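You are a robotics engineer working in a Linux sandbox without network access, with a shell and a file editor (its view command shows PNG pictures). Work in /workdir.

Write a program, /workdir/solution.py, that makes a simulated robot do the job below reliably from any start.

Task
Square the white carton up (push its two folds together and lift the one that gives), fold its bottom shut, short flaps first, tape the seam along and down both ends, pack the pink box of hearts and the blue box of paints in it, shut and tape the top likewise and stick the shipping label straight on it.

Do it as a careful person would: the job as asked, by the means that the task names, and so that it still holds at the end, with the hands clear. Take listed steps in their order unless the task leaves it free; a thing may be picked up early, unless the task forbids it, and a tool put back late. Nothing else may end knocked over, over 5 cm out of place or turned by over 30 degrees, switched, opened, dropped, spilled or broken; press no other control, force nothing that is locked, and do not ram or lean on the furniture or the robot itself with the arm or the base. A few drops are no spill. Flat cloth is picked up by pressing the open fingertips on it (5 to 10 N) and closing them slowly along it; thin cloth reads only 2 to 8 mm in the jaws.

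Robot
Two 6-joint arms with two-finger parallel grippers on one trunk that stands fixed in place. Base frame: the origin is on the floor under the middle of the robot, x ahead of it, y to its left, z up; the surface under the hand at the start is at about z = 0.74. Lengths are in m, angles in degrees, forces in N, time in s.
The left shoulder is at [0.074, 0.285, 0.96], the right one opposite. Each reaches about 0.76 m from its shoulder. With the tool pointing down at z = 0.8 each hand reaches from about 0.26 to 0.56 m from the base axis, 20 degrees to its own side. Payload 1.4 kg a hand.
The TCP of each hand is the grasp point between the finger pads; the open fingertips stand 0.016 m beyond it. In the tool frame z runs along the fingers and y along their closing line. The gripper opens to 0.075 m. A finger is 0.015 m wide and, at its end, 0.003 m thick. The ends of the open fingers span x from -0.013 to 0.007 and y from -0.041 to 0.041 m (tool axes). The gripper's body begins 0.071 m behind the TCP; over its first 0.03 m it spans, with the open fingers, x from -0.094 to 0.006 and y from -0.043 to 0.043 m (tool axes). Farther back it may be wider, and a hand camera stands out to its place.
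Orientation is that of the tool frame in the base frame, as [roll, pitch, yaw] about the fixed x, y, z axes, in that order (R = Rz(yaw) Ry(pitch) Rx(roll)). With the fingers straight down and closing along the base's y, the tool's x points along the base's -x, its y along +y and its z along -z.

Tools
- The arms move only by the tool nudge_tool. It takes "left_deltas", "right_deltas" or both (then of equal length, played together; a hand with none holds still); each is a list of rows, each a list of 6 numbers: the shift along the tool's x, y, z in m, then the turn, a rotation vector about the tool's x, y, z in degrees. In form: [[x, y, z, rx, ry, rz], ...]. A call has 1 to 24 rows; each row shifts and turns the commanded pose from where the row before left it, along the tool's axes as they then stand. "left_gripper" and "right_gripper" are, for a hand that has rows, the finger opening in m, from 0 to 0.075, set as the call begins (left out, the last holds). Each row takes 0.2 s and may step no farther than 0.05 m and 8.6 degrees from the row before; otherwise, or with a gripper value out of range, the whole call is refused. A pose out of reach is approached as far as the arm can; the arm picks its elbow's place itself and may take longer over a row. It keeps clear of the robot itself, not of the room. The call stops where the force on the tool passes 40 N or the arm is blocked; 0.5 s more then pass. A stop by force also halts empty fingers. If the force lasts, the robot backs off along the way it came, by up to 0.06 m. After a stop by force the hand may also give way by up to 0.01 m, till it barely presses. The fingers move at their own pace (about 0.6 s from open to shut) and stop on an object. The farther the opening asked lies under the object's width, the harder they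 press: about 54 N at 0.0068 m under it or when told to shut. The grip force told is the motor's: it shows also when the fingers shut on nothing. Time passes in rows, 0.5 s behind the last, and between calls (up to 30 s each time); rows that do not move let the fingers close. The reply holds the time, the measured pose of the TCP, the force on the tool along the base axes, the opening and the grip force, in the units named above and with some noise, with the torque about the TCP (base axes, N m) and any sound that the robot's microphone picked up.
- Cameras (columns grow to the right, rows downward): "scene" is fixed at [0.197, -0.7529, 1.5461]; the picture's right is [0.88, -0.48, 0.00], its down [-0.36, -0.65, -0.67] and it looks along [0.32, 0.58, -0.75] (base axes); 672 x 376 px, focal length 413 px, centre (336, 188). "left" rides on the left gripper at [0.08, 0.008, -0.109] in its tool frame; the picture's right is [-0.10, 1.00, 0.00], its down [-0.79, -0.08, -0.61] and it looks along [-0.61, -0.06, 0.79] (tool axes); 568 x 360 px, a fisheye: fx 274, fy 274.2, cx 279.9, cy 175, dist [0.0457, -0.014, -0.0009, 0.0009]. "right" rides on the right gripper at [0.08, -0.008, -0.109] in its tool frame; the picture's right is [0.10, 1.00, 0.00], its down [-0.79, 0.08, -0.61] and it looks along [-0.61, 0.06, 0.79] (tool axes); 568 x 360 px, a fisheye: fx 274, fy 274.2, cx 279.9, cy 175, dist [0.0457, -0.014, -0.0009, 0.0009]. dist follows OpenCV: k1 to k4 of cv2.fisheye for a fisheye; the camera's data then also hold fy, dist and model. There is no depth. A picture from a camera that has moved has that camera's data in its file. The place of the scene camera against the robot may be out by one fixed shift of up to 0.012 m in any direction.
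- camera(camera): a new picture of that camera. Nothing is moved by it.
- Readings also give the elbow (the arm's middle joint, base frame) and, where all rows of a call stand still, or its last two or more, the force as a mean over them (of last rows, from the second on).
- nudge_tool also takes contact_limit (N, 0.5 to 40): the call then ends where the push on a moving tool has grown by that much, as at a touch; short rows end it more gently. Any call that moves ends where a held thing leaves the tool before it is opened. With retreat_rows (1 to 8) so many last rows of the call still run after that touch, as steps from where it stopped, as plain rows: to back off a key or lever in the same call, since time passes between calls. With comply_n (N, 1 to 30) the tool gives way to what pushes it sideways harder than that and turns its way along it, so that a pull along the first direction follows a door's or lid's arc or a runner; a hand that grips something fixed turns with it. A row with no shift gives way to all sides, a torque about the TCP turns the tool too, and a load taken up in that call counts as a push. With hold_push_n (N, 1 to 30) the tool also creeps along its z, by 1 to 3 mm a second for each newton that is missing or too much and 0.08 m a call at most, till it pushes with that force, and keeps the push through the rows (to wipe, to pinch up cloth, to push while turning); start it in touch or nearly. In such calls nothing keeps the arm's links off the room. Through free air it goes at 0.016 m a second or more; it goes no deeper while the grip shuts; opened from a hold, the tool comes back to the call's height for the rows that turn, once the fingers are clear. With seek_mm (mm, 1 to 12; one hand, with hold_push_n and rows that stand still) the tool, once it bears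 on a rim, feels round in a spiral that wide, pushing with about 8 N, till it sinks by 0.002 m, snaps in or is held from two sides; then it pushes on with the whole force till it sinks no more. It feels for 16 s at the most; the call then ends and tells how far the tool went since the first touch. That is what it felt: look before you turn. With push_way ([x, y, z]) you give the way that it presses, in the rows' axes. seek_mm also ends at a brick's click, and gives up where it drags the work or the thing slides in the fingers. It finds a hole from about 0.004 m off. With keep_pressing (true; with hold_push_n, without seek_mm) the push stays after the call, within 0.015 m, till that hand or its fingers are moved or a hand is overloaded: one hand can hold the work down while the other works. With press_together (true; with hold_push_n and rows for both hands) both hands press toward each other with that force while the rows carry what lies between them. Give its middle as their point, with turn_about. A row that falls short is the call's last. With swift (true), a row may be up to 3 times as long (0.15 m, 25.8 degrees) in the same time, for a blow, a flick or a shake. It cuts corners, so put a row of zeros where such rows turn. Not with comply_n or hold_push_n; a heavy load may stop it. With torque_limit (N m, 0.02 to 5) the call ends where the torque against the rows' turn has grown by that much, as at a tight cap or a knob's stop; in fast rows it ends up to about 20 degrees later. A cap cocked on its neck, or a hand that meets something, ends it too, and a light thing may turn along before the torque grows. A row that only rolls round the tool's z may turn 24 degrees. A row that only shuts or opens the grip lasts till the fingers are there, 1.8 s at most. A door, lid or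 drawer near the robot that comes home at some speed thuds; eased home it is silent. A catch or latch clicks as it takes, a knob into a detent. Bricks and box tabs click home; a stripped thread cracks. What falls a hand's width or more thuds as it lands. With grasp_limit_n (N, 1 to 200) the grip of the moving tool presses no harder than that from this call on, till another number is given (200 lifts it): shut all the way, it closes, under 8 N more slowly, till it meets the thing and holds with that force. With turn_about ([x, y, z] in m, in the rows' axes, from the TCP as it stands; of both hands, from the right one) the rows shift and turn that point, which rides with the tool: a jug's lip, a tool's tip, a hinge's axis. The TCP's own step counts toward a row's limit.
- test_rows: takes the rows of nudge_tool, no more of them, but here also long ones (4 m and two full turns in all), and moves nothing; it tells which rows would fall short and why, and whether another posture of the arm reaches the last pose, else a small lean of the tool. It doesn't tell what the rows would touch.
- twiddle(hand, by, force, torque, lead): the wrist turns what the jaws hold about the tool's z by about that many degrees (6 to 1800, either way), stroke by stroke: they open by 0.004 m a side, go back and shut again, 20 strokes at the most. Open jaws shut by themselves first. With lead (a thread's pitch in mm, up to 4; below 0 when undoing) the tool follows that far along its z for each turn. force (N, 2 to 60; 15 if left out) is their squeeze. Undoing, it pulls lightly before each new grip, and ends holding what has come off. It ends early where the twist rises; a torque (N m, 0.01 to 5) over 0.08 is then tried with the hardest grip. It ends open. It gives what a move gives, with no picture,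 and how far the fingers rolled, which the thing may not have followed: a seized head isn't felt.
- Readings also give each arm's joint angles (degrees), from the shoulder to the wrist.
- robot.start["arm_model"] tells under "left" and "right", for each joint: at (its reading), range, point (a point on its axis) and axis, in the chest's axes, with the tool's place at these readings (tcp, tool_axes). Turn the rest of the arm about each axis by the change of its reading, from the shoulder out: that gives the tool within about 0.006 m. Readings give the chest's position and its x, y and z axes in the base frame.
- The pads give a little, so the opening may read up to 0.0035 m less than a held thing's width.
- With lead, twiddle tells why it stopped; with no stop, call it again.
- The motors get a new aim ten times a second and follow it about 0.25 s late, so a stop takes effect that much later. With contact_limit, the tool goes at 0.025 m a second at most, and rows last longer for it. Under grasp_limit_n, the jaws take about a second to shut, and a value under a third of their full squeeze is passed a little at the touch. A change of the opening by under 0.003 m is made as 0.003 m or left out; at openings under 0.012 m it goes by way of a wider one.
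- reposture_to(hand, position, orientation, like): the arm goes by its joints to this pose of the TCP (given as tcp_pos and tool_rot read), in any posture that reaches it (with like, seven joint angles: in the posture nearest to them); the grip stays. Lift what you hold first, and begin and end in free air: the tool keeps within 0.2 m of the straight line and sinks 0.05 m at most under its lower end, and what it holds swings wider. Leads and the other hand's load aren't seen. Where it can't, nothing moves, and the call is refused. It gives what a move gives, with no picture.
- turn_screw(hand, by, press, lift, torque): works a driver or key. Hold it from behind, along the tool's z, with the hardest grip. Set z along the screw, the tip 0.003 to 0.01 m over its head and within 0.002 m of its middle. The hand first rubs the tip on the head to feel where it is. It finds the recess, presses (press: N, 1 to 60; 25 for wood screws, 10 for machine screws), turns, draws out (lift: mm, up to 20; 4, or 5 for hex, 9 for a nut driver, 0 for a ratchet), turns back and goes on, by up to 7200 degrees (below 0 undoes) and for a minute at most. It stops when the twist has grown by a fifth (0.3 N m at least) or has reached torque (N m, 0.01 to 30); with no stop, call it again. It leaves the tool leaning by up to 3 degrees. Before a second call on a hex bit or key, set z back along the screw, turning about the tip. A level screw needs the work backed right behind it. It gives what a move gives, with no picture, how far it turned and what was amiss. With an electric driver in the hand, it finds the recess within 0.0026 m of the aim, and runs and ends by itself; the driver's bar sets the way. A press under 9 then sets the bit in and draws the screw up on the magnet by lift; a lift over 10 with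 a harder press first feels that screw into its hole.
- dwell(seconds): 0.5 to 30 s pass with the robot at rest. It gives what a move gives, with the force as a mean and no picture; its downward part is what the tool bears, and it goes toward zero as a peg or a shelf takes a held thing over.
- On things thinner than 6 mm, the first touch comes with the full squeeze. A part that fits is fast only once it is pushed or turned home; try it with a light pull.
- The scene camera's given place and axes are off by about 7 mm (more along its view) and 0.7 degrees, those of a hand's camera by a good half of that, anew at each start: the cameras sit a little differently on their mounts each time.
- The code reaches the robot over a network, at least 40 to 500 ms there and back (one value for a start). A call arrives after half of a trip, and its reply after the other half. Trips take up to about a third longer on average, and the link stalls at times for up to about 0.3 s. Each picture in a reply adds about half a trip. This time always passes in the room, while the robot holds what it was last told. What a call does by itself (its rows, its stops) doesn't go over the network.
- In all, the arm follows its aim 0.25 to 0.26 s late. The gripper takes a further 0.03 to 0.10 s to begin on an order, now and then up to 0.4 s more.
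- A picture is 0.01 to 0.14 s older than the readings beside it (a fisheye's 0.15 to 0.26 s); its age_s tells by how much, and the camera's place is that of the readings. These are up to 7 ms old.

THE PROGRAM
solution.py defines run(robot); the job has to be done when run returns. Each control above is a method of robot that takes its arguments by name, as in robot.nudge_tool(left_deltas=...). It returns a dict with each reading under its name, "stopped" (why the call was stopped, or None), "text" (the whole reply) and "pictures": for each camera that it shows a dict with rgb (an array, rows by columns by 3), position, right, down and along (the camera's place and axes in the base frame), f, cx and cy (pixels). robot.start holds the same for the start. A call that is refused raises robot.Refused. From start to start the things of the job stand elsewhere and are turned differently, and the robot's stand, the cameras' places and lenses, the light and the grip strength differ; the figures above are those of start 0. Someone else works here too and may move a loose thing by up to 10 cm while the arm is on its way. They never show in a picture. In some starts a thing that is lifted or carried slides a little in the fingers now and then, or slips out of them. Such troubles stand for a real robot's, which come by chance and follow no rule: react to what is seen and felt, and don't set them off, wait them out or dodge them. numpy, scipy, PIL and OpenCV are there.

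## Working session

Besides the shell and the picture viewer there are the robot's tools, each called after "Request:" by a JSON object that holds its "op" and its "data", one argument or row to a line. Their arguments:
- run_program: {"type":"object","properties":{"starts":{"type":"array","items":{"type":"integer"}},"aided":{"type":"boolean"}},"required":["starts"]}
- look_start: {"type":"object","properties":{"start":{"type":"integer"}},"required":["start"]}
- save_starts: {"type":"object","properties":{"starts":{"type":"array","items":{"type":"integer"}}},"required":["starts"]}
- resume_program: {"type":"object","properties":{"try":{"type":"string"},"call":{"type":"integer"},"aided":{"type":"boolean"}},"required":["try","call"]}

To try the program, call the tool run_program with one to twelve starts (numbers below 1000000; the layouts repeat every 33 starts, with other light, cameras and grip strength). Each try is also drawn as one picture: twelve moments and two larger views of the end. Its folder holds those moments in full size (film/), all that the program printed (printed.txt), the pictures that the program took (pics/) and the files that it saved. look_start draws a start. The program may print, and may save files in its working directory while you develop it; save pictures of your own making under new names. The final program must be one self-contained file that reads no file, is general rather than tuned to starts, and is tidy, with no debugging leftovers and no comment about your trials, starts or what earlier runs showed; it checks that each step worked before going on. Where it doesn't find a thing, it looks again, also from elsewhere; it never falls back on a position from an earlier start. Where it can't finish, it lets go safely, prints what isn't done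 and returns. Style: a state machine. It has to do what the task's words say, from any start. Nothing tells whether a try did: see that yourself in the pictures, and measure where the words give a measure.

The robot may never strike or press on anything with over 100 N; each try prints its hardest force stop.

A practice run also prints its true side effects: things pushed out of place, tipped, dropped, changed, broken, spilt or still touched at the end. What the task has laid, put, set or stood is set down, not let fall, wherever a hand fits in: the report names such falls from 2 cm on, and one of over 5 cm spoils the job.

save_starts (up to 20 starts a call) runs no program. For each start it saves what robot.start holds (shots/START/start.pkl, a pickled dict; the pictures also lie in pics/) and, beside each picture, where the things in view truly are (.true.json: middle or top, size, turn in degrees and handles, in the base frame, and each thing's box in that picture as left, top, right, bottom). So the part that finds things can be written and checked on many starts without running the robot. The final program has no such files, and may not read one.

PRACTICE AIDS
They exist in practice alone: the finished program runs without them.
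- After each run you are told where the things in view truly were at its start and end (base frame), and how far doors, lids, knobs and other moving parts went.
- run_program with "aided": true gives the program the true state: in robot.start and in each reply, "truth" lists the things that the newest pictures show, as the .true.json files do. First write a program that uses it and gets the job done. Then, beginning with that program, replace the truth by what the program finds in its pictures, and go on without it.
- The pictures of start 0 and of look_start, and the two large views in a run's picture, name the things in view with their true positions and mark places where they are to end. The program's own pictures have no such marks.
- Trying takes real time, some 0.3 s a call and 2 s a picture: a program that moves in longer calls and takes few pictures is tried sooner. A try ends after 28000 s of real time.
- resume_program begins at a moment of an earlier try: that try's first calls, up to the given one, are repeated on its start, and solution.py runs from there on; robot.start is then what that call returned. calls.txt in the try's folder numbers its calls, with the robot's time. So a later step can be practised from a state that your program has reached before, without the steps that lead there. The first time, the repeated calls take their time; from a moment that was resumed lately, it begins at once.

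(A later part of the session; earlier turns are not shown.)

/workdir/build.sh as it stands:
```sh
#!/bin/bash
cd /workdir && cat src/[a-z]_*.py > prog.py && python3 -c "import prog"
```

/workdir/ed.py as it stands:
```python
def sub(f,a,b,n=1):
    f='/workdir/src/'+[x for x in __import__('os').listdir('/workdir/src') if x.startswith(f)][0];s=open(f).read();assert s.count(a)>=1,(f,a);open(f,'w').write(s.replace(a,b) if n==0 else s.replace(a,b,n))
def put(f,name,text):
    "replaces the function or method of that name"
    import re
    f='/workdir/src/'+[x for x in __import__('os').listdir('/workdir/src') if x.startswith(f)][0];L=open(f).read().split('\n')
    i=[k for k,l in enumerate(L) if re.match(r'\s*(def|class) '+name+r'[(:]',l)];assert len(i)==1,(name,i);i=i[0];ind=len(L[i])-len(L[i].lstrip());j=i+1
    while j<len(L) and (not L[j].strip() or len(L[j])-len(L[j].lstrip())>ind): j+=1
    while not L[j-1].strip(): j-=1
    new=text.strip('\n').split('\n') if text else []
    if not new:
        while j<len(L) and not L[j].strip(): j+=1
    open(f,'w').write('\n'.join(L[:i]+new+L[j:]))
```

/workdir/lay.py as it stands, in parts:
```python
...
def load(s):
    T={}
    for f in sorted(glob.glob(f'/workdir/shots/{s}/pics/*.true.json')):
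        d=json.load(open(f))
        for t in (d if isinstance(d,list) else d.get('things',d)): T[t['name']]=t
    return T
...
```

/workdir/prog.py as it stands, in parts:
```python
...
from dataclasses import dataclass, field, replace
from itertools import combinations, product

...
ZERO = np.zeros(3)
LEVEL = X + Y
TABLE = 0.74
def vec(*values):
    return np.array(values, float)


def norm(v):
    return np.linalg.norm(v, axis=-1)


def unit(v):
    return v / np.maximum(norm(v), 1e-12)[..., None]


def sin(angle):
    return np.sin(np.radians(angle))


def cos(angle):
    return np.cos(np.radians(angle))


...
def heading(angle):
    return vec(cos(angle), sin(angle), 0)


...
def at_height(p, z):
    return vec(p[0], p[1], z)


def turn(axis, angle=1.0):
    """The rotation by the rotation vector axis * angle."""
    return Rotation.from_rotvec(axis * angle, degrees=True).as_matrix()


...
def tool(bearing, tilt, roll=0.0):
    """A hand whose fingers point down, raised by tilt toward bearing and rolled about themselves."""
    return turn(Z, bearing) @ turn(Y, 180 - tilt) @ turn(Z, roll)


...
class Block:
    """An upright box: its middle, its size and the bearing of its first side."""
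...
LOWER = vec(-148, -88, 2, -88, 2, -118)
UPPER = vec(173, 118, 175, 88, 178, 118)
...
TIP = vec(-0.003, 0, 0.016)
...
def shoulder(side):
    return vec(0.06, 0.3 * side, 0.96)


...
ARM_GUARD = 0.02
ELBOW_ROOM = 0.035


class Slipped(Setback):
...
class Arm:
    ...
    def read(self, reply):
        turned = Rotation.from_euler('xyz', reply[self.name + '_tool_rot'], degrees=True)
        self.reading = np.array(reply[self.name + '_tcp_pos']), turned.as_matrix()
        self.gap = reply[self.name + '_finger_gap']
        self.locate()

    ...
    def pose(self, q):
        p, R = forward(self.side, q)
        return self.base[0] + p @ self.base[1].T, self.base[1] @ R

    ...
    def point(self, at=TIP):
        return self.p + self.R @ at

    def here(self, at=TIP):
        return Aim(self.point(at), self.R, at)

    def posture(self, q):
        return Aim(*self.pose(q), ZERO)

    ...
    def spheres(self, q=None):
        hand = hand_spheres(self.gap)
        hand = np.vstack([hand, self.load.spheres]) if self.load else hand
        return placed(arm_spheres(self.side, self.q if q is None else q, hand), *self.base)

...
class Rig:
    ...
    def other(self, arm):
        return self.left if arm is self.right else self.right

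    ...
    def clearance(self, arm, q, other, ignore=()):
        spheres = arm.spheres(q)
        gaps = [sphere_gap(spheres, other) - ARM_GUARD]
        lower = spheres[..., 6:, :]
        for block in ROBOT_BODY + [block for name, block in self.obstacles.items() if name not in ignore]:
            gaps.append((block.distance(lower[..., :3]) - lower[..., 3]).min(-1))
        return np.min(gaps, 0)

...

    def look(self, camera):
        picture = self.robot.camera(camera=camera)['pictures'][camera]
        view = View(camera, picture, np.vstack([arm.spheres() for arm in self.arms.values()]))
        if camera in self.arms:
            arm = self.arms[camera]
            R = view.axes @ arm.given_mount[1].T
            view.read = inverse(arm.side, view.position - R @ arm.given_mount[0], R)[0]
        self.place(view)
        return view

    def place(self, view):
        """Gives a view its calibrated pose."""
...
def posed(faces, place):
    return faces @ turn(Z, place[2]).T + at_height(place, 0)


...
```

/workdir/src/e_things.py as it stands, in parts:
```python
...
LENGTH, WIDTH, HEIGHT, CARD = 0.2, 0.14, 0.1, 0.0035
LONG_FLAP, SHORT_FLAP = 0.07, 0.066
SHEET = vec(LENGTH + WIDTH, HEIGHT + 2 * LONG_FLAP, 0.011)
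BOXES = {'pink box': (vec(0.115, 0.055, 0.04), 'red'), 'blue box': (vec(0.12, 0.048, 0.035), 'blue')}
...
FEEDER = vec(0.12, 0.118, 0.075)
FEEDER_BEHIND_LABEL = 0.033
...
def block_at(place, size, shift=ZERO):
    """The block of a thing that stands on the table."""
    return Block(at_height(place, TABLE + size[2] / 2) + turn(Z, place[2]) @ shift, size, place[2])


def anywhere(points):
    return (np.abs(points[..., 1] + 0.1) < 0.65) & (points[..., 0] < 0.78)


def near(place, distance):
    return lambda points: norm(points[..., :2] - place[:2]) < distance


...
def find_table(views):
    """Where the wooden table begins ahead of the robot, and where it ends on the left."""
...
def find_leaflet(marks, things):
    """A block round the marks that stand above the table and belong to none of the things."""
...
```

View /workdir/start0/pics/000_scene.png

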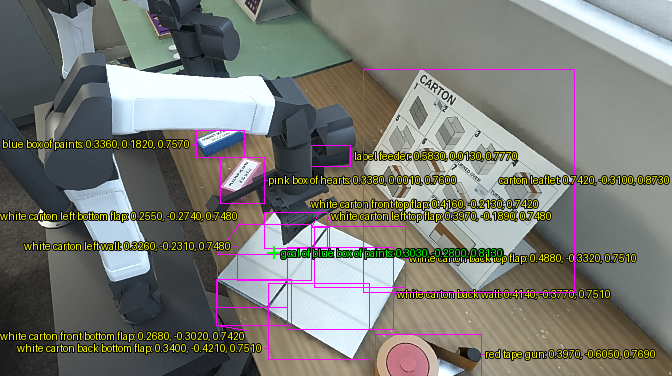

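```bash
cd /workdir
cat lay.py; ls shots/0 shots/0/* | head -20; python3 - <<'E'
import json,glob
f=sorted(glob.glob('/workdir/shots/0/**/*scene.true.json',recursive=True))[0]
d=json.load(open(f))
for t in (d if isinstance(d,list) else d.get('things',d)):
    print({k:v for k,v in t.items() if k!='box'})
E
grep -n "def panels\|def carton" -A22 geo.py | head -50
```

```text
import json,glob,numpy as np
def load(s):
    T={}
    for f in sorted(glob.glob(f'/workdir/shots/{s}/pics/*.true.json')):
        d=json.load(open(f))
        for t in (d if isinstance(d,list) else d.get('things',d)): T[t['name']]=t
    return T
if __name__=='__main__':
  for s in range(33):
    T=load(s);o=f'{s:2d}'
    for n in ('white carton','pink box of hearts','blue box of paints','shipping label','red tape gun','carton leaflet'):
        t=T.get(n);o+=f" {n.split()[0][0]}({t['centre'][0]:.2f},{t['centre'][1]:5.2f},{t.get('yaw',0):4.0f})" if t else ' '*19
    print(o)
shots/0/start.pkl

shots/0:
pics
start.pkl

shots/0/pics:
000_left.json
000_left.png
000_left.true.json
000_right.json
000_right.png
000_right.true.json
000_scene.json
000_scene.png
000_scene.true.json
{'name': 'white carton', 'centre': [0.342, -0.257, 0.742], 'size': [0.2, 0.101, 0.004], 'yaw': -59.0, 'tilt': 0, 'foot_top_z': [0.74, 0.743]}
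{'name': 'pink box of hearts', 'centre': [0.338, 0.001, 0.76], 'size': [0.055, 0.115, 0.04], 'yaw': -50.0, 'tilt': 0, 'foot_top_z': [0.74, 0.78]}
{'name': 'white carton inside', 'top': [0.303, -0.28, 0.813], 'size': [0.188, 0.128], 'yaw': -59.0}
{'name': 'blue box of paints', 'centre': [0.336, 0.182, 0.757], 'size': [0.048, 0.12, 0.035], 'yaw': -81.0, 'tilt': 0, 'foot_top_z': [0.74, 0.775]}
{'name': 'shipping label', 'centre': [0.553, 0.025, 0.815], 'size': [0.06, 0.1, 0.0], 'yaw': -111.0, 'tilt': 0, 'foot_top_z': [0.814, 0.816]}
{'name': 'white carton front bottom flap', 'centre': [0.268, -0.302, 0.742], 'handles': [[0.228, -0.288, 0.742]], 'moves': 'turns', 'axis': [-0.52, 0.86, 0.0], 'pivot': [0.298, -0.283, 0.742], 'now': 0.0, 'shut_open': [90.0, 0.0]}
{'name': 'white carton left bottom flap', 'centre': [0.255, -0.274, 0.748], 'handles': [[0.244, -0.307, 0.749]], 'moves': 'turns', 'axis': [0.52, -0.86, 0.03], 'pivot': [0.286, -0.255, 0.748], 'now': 0.0, 'shut_open': [90.0, 0.0]}
{'name': 'white carton left wall', 'centre': [0.326, -0.231, 0.748], 'moves': 'turns', 'axis': [-0.86, -0.52, 0.0], 'pivot': [0.362, -0.291, 0.749], 'now': 2.0, 'shut_open': [90.0, 0.0]}
{'name': 'white carton back bottom flap', 'centre': [0.34, -0.421, 0.751], 'handles': [[0.333, -0.463, 0.751]], 'moves': 'turns', 'axis': [0.52, -0.86, 0.0], 'pivot': [0.37, -0.403, 0.751], 'now': 0.0, 'shut_open': [90.0, 0.0]}
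{'name': 'white carton back wall', 'centre': [0.414, -0.377, 0.751], 'moves': 'turns', 'axis': [-0.86, -0.52, 0.0], 'pivot': [0.465, -0.463, 0.749], 'now': 178.0, 'shut_open': [90.0, 0.0]}
{'name': 'white carton left top flap', 'centre': [0.397, -0.189, 0.748], 'handles': [[0.42, -0.175, 0.748]], 'moves': 'turns', 'axis': [-0.52, 0.86, -0.03], 'pivot': [0.366, -0.207, 0.748], 'now': 0.0, 'shut_open': [90.0, 0.0]}
{'name': 'white carton front top flap', 'centre': [0.416, -0.213, 0.742], 'handles': [[0.439, -0.199, 0.742]], 'moves': 'turns', 'axis': [0.52, -0.86, 0.0], 'pivot': [0.385, -0.231, 0.742], 'now': 0.0, 'shut_open': [90.0, 0.0]}
{'name': 'white carton back top flap', 'centre': [0.488, -0.332, 0.751], 'handles': [[0.511, -0.318, 0.751]], 'moves': 'turns', 'axis': [-0.52, 0.86, 0.0], 'pivot': [0.457, -0.351, 0.751], 'now': 0.0, 'shut_open': [90.0, 0.0]}
{'name': 'red tape gun', 'centre': [0.397, -0.605, 0.769], 'size': [0.307, 0.125, 0.058], 'yaw': 9.0, 'tilt': 0, 'foot_top_z': [0.74, 0.798], 'handles': [[0.308, -0.636, 0.769]]}
{'name': 'label feeder', 'centre': [0.583, 0.013, 0.777], 'size': [0.12, 0.118, 0.075], 'yaw': -111.0, 'tilt': 0, 'foot_top_z': [0.74, 0.815]}
{'name': 'carton leaflet', 'centre': [0.742, -0.31, 0.873], 'size': [0.42, 0.193, 0.265], 'yaw': -87.0, 'tilt': 0, 'foot_top_z': [0.74, 1.005]}
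15:def panels(Fb=0,Bb=0,Lb=0,Rb=0,ls=0.066):
16-    "origin: rim centre at the long hinges; axes u, v, z -> name: (corner, edge1, edge2)"
17-    U,V=P(1,0,0),P(0,1,0);r=np.radians;o={}
18-    for n,s,a in (('F',-1,Fb),('B',1,Bb)):
19-        o[n+'f']=(P(-0.1,s*0.071,0),U*0.2,0.07*(Z*np.cos(r(a))-s*V*np.sin(r(a))));o[n+'w']=(P(-0.1,s*0.071,0),U*0.2,-Z*0.1)
20-    for n,s,a in (('L',-1,Lb),('R',1,Rb)):
21-        o[n+'f']=(P(s*0.101,-0.066,-0.004),V*0.132,ls*(Z*np.cos(r(a))-s*U*np.sin(r(a))));o[n+'w']=(P(s*0.101,-0.071,-0.004),V*0.142,-Z*0.096)
22-    return o
23-def dist(pts,pan):
24-    c,a,b=pan;la,lb=np.linalg.norm(a),np.linalg.norm(b);A=np.array([a/la,b/lb,np.cross(a/la,b/lb)])
25-    q=np.abs((pts-c-a/2-b/2)@A.T)-[la/2,lb/2,0.00175]
26-    return (np.linalg.norm(np.maximum(q,0),axis=1)+np.minimum(q.max(1),0)).min()
27-def clear(pose,g,lim=0.012,**ang):
28-    "pose in the carton frame"
29-    C={k:p@pose[1].T+pose[0] for k,p in cloud(g).items()}
30-    return ' '.join(f'{k}-{n}={d*1000:.0f}' for k,p in C.items() for n,pan in panels(**ang).items() if (d:=dist(p,pan))<lim)
```

```bash
cd /workdir; python3 - <<'E'
from ed import *
sub('a',"from itertools import","from functools import partial\nfrom itertools import")
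sub('e',"SHEET = vec(LENGTH + WIDTH, HEIGHT + 2 * LONG_FLAP, 0.011)","SHEET = vec(LENGTH + WIDTH + 2 * CARD, HEIGHT + 2 * LONG_FLAP, 0.011)")
s=open('src/e_things.py').read()
s+='''

FINDERS = {'sheet': find_sheet, 'gun': find_gun, 'label': find_label, **{name: partial(find_box, name) for name in BOXES}}

# The size of the block that each thing fills, and the shift of its middle from the thing's place.
ROOM = {'sheet': (SHEET, ZERO), 'gun': (vec(0.31, 0.125, 0.058), vec(0.055, 0.016, 0)),
        'label': (FEEDER + 0.02 * X, (FEEDER_BEHIND_LABEL - 0.01) * X), **{name: (BOXES[name][0], ZERO) for name in BOXES}}
'''
open('src/e_things.py','w').write(s)
open('src/f_carton.py','w').write('''

# ---------------------------------------------------------------- the opened carton

HALF_LENGTH, HALF_WIDTH = LENGTH / 2 + CARD, WIDTH / 2 + CARD
RIM_HEIGHT = {'lying': TABLE + 2 * HALF_WIDTH, 'bottom up': TABLE + LONG_FLAP + HEIGHT + 0.002,
              'upright': TABLE + HEIGHT + 0.003}


def quad(middle, half_side, rise):
    return [middle - half_side, middle + half_side, middle + half_side + rise, middle - half_side + rise]


@dataclass
class Carton:
    """The carton as a tube: lying on its front wall, standing on its top flaps, or upright.

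    Its state is x, y, the bearing of u (along the seam, to the robot's right), the angle from u to the end walls,
    and how far the upper flaps are folded in: right, left (the short ones), back and front (the long ones).
    """
    stance: str
    state: np.ndarray

    @property
    def u(self):
        return heading(self.state[2])

    @property
    def v(self):
        return heading(self.state[2] + 90)

    @property
    def rim(self):
        return at_height(self.state, RIM_HEIGHT[self.stance])

    @property
    def flaps(self):
        return self.state[4:]

    def at(self, along, across=0.0, up=0.0):
        return self.rim + along * self.u + across * self.v + up * Z

    def shape(self, state):
        long, short = HALF_LENGTH * X, HALF_WIDTH * heading(state[3])
        walls = [(long, short, SHORT_FLAP, CARD), (-long, -short, SHORT_FLAP, CARD),
                 (short, -long, LONG_FLAP, 0), (-short, long, LONG_FLAP, 0)]
        faces, depth = [], HEIGHT + 0.003
        for (middle, half, flap, drop), fold in zip(walls, state[4:]):
            inward, hinge = unit(np.cross(Z, half)), half - 0.006 * unit(half) * (0.6 + drop / CARD)
            faces += [quad(middle - drop * Z, half, (drop - depth) * Z),
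                      quad(middle - drop * Z, hinge, flap * (cos(fold) * Z + sin(fold) * inward))]
            if self.stance != 'upright':
                faces.append(quad(middle - depth * Z, hinge, (drop - flap + 0.001) * Z))
        if self.stance == 'upright':
            faces.append(quad(-short - depth * Z, long, 2 * short))
        if self.stance == 'lying':
            return posed((faces + short + depth / 2 * Z) @ turn(X, -90) + TABLE * Z, state)
        return posed(faces + RIM_HEIGHT[self.stance] * Z, state)

    def block(self):
        corners = self.shape(self.state).reshape(-1, 3) @ turn(Z, self.state[2])
        low, high = corners.min(0), corners.max(0)
        return Block(turn(Z, self.state[2]) @ (low + high) / 2, high - low, self.state[2])
''')
sub('b','''    def look(self, camera):''','''    def vantage(self, arm, point, views, distance=0.34):
        """A free posture from which a hand's camera sees a point, from another side than the views do."""
        q = self.random.uniform(LOWER + vec(75, 50, 30, 12, 20, 12), UPPER - vec(100, 40, 35, 12, 20, 12), (40000, 6))
        p, R = arm.pose(q)
        sight = point - p - R @ arm.mount[0]
        ray = unit(sight)
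        cost = (6 * norm(np.einsum('ni,nij->nj', ray, R) - SIGHT) + 8 * np.abs(norm(sight) - distance)
                + 2 * np.abs(ray[:, 2] + 0.72) + np.abs(q - arm.q).max(1) / 200)
        for view in views:
            cost += 0.8 * np.exp(-4 * norm(ray - unit(point - view.position)) ** 2)
        best = np.argsort(cost)[:300]
        room = self.clearance(arm, q[best], self.other(arm).spheres())
        return arm.posture(q[best[np.argmin(cost[best] + 100 * np.maximum(0.05 - room, 0))]])

    def look(self, camera):''')
sub('b',"ELBOW_ROOM = 0.035\n","ELBOW_ROOM = 0.035\nSIGHT = vec(-0.37, 0, 0.93)  # the middle of a hand camera's free view, in the tool frame\n")
sub('b','''    def here(self, at=TIP):''','''    def faces(self, point):
        return unit((point - self.point(self.mount[0])) @ self.R) @ SIGHT > cos(48)

    def leaning(self, p, lean, bearing=0):
        """Fingers down at p, their closing line across a bearing, leant away from the shoulder for reach."""
        return turn(np.cross(unit((p - shoulder(self.side)) * LEVEL), Z), lean) @ tool(bearing, 0)

    def here(self, at=TIP):''')
E
./build.sh; cat > t11.py <<'E'
from ov import *
import time
out={}
for r in ['058_start18']+[f'059_start{k}' for k in (0,1,9,10,11,15,17,23,26,27)]:
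    job=load(r)[0];V=job.views;t=time.time()
    F={n:FINDERS[n](V,anywhere) for n in ('sheet','gun','label')}
    for n in BOXES: F[n]=FINDERS[n](V,lambda p:anywhere(p)&~near(F['gun'].state,0.17)(p))
    tb=find_table(V);lf=find_leaflet(job.marks,[block_at(F[n].state,*ROOM[n]) for n in F])
    out[r]=({n:f.state for n,f in F.items()},tb,lf)
    print(r,'%.0fs'%(time.time()-t),np.round(tb,2),' '.join(f'{n[:3]} {f.support:.2f}' for n,f in F.items()),F['label'].state,lf.middle[:2],lf.size[:2],round(lf.bearing))
pickle.dump(out,open('found.pkl','wb'))
E
python3 t11.py; python3 lay.py
```

```text
058_start18 10s [0.25 0.49] she 0.76 gun 0.94 lab 0.99 pin 0.88 blu 1.00 [ 0.635  0.119 10.535] [ 0.743 -0.212] [0.139 0.434] -10
059_start0 9s [0.2  0.39] she 0.86 gun 0.90 lab 0.98 pin 0.90 blu 0.96 [  0.553   0.026 -20.885] [ 0.704 -0.292] [0.145 0.452] 3
059_start1 10s [0.2  0.49] she 0.80 gun 0.93 lab 1.00 pin 0.95 blu 0.98 [ 0.62   0.118 -5.447] [ 0.72 -0.19] [0.135 0.439] 3
059_start9 9s [0.3  0.54] she 0.79 gun 0.92 lab 0.99 pin 0.94 blu 1.00 [ 0.668  0.236 23.958] [ 0.807 -0.151] [0.142 0.427] 7
059_start10 10s [0.29 0.54] she 0.86 gun 0.95 lab 0.99 pin 0.93 blu 0.98 [ 0.696  0.201 33.156] [ 0.767 -0.089] [0.136 0.42 ] -3
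059_start11 9s [0.25 0.54] she 0.79 gun 0.94 lab 0.99 pin 0.99 blu 0.98 [ 0.549  0.224 27.33 ] [ 0.794 -0.001] [0.138 0.453] -3
059_start15 9s [0.34 0.4 ] she 0.82 gun 0.95 lab 1.00 pin 0.97 blu 1.00 [ 0.697  0.054 24.283] [ 0.836 -0.325] [0.136 0.44 ] 4
059_start17 10s [0.34 0.49] she 0.87 gun 0.88 lab 0.99 pin 0.95 blu 0.98 [ 0.638  0.212 22.815] [ 0.829 -0.057] [0.143 0.42 ] 1
059_start23 10s [0.3  0.34] she 0.86 gun 0.94 lab 0.99 pin 0.87 blu 1.00 [ 0.682 -0.02  28.637] [ 0.827 -0.311] [0.144 0.443] -5
059_start26 10s [0.3 0.5] she 0.83 gun 0.96 lab 0.99 pin 0.95 blu 1.00 [  0.554   0.273 -25.762] [ 0.776 -0.085] [0.141 0.435] 5
059_start27 8s [0.19 0.38] she 0.88 gun 0.96 lab 0.99 pin 0.87 blu 1.00 [  0.58    0.049 -13.16 ] [ 0.708 -0.238] [0.145 0.441] -1
 0 w(0.34,-0.26, -59) p(0.34, 0.00, -50) b(0.34, 0.18, -81) s(0.55, 0.03,-111) r(0.40,-0.60,   9) c(0.74,-0.31, -87)
 1                    p(0.29, 0.05, -13) b(0.46, 0.10, 120) s(0.62, 0.12, -95) r(0.40,-0.44,   9)                   
 2 w(0.48,-0.19, -58) p(0.45, 0.04, 173) b(0.52, 0.23,-123) s(0.61,-0.00, -60)                                      
 3 w(0.43,-0.07, -90) p(0.47, 0.13,  26) b(0.41, 0.31, 157) s(0.59, 0.17, -90)                                      
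 4 w(0.48,-0.10, -79) p(0.44, 0.10, -94) b(0.46, 0.26, -64) s(0.62, 0.24, -75) r(0.55,-0.42,  20)                   
 5 w(0.32,-0.07, -63) p(0.36, 0.11, 124) b(0.40, 0.27,-107) s(0.51, 0.17, -85) r(0.43,-0.41,  19) c(0.73,-0.17, -89)
 6 w(0.38,-0.18, -94) p(0.35, 0.01,-123) b(0.41, 0.20, 116) s(0.55, 0.01,-106)                                      
 7 w(0.37,-0.25, -64) p(0.43,-0.01,  98) b(0.42, 0.14,  21) s(0.61, 0.07,-114) r(0.45,-0.58,  31)                   
 8 w(0.48,-0.11, -86) p(0.48, 0.11,-106) b(0.49, 0.29,-135) s(0.64, 0.17, -90)                                      
 9                    p(0.50, 0.27,  41) b(0.37, 0.25, -12) s(0.66, 0.24, -65)                                      
10                    p(0.48, 0.17, 110) b(0.44, 0.32,-134) s(0.70, 0.20, -57) r(0.56,-0.42,  -3)                   
11 w(0.35,-0.03, -75) p(0.33, 0.17, 158) b(0.41, 0.39,  32) s(0.54, 0.23, -62)                                      
12 w(0.44,-0.15, -89) p(0.43, 0.10, 147) b(0.35, 0.24, -14) s(0.58, 0.17, -76) r(0.49,-0.49,  14) c(0.73,-0.14, -74)
13 w(0.41,-0.13, -65) p(0.41, 0.05, 103) b(0.48, 0.18,  99) s(0.63, 0.05, -75)                                      
14 w(0.43,-0.04, -33) p(0.53, 0.22, -95) b(0.38, 0.25, -27) s(0.68, 0.17, -67)                                      
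15                    p(0.51, 0.03,-106) b(0.45, 0.19, -60) s(0.70, 0.05, -66)                                      
16 w(0.48,-0.17, -90) p(0.49, 0.02,  84) b(0.35, 0.02, -22) s(0.64, 0.07, -90) r(0.51,-0.56,  10)                   
17                    p(0.48, 0.17,-114) b(0.72, 0.01,-170) s(0.65, 0.21, -67)                                      
18 w(0.38,-0.11, -94) p(0.34, 0.12, 117) b(0.49, 0.24, -82) s(0.63, 0.12, -79) r(0.46,-0.46,  21)                   
19 w(0.38,-0.12, -90) p(0.35, 0.06,  40) b(0.24, 0.16,   7) s(0.54, 0.12, -90)                                      
20 w(0.52,-0.11, -90) p(0.47, 0.08,  75) b(0.46, 0.22, -33) s(0.71, 0.04, -97)                                      
21                    p(0.44, 0.10,-116) b(0.44, 0.30,  85) s(0.68, 0.15,-104)                                      
22 w(0.32,-0.07, -73) p(0.32, 0.13,  25) b(0.47, 0.17,-120) s(0.60, 0.08, -78)                                      
23 w(0.44,-0.30, -63) p(0.38,-0.03, 106) b(0.45, 0.18,-158) s(0.68,-0.02, -62)                                      
24 w(0.51,-0.17, -95) p(0.51, 0.02, -94) b(0.51, 0.17,  51) s(0.67, 0.07, -82)                                      
25 w(0.39,-0.21,-119) p(0.33,-0.01, -48) b(0.39, 0.13, 165) s(0.56, 0.12, -90) r(0.43,-0.57,   7)                   
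26                    p(0.41, 0.06, 106) b(0.41, 0.25, -79) s(0.56, 0.27,-117)                                      
27 w(0.36,-0.22, -16) p(0.30, 0.04,  25) b(0.33, 0.19,   0) s(0.58, 0.06,-103) r(0.41,-0.49, -13) c(0.75,-0.26, -91)
28 w(0.39,-0.19, -82) p(0.50, 0.01, -82) b(0.44, 0.12,  -1) s(0.67, 0.07, -99) r(0.54,-0.52,   8)                   
29 w(0.47,-0.16, -83) p(0.40, 0.09, -93) b(0.45, 0.21, -84) s(0.65, 0.10, -94) r(0.49,-0.47,  12)                   
30 w(0.46,-0.14, -62) p(0.38, 0.11,-175) b(0.40, 0.30, -29) s(0.58, 0.17, -66) r(0.52,-0.46,  28)                   
31 w(0.44,-0.15,-139) p(0.35, 0.04,  85) b(0.34, 0.17,-160) s(0.56, 0.11,-121)                                      
32 w(0.48,-0.17, -90) p(0.45,-0.01,  86) b(0.47, 0.15, 164) s(0.64, 0.07, -90)                                      
```

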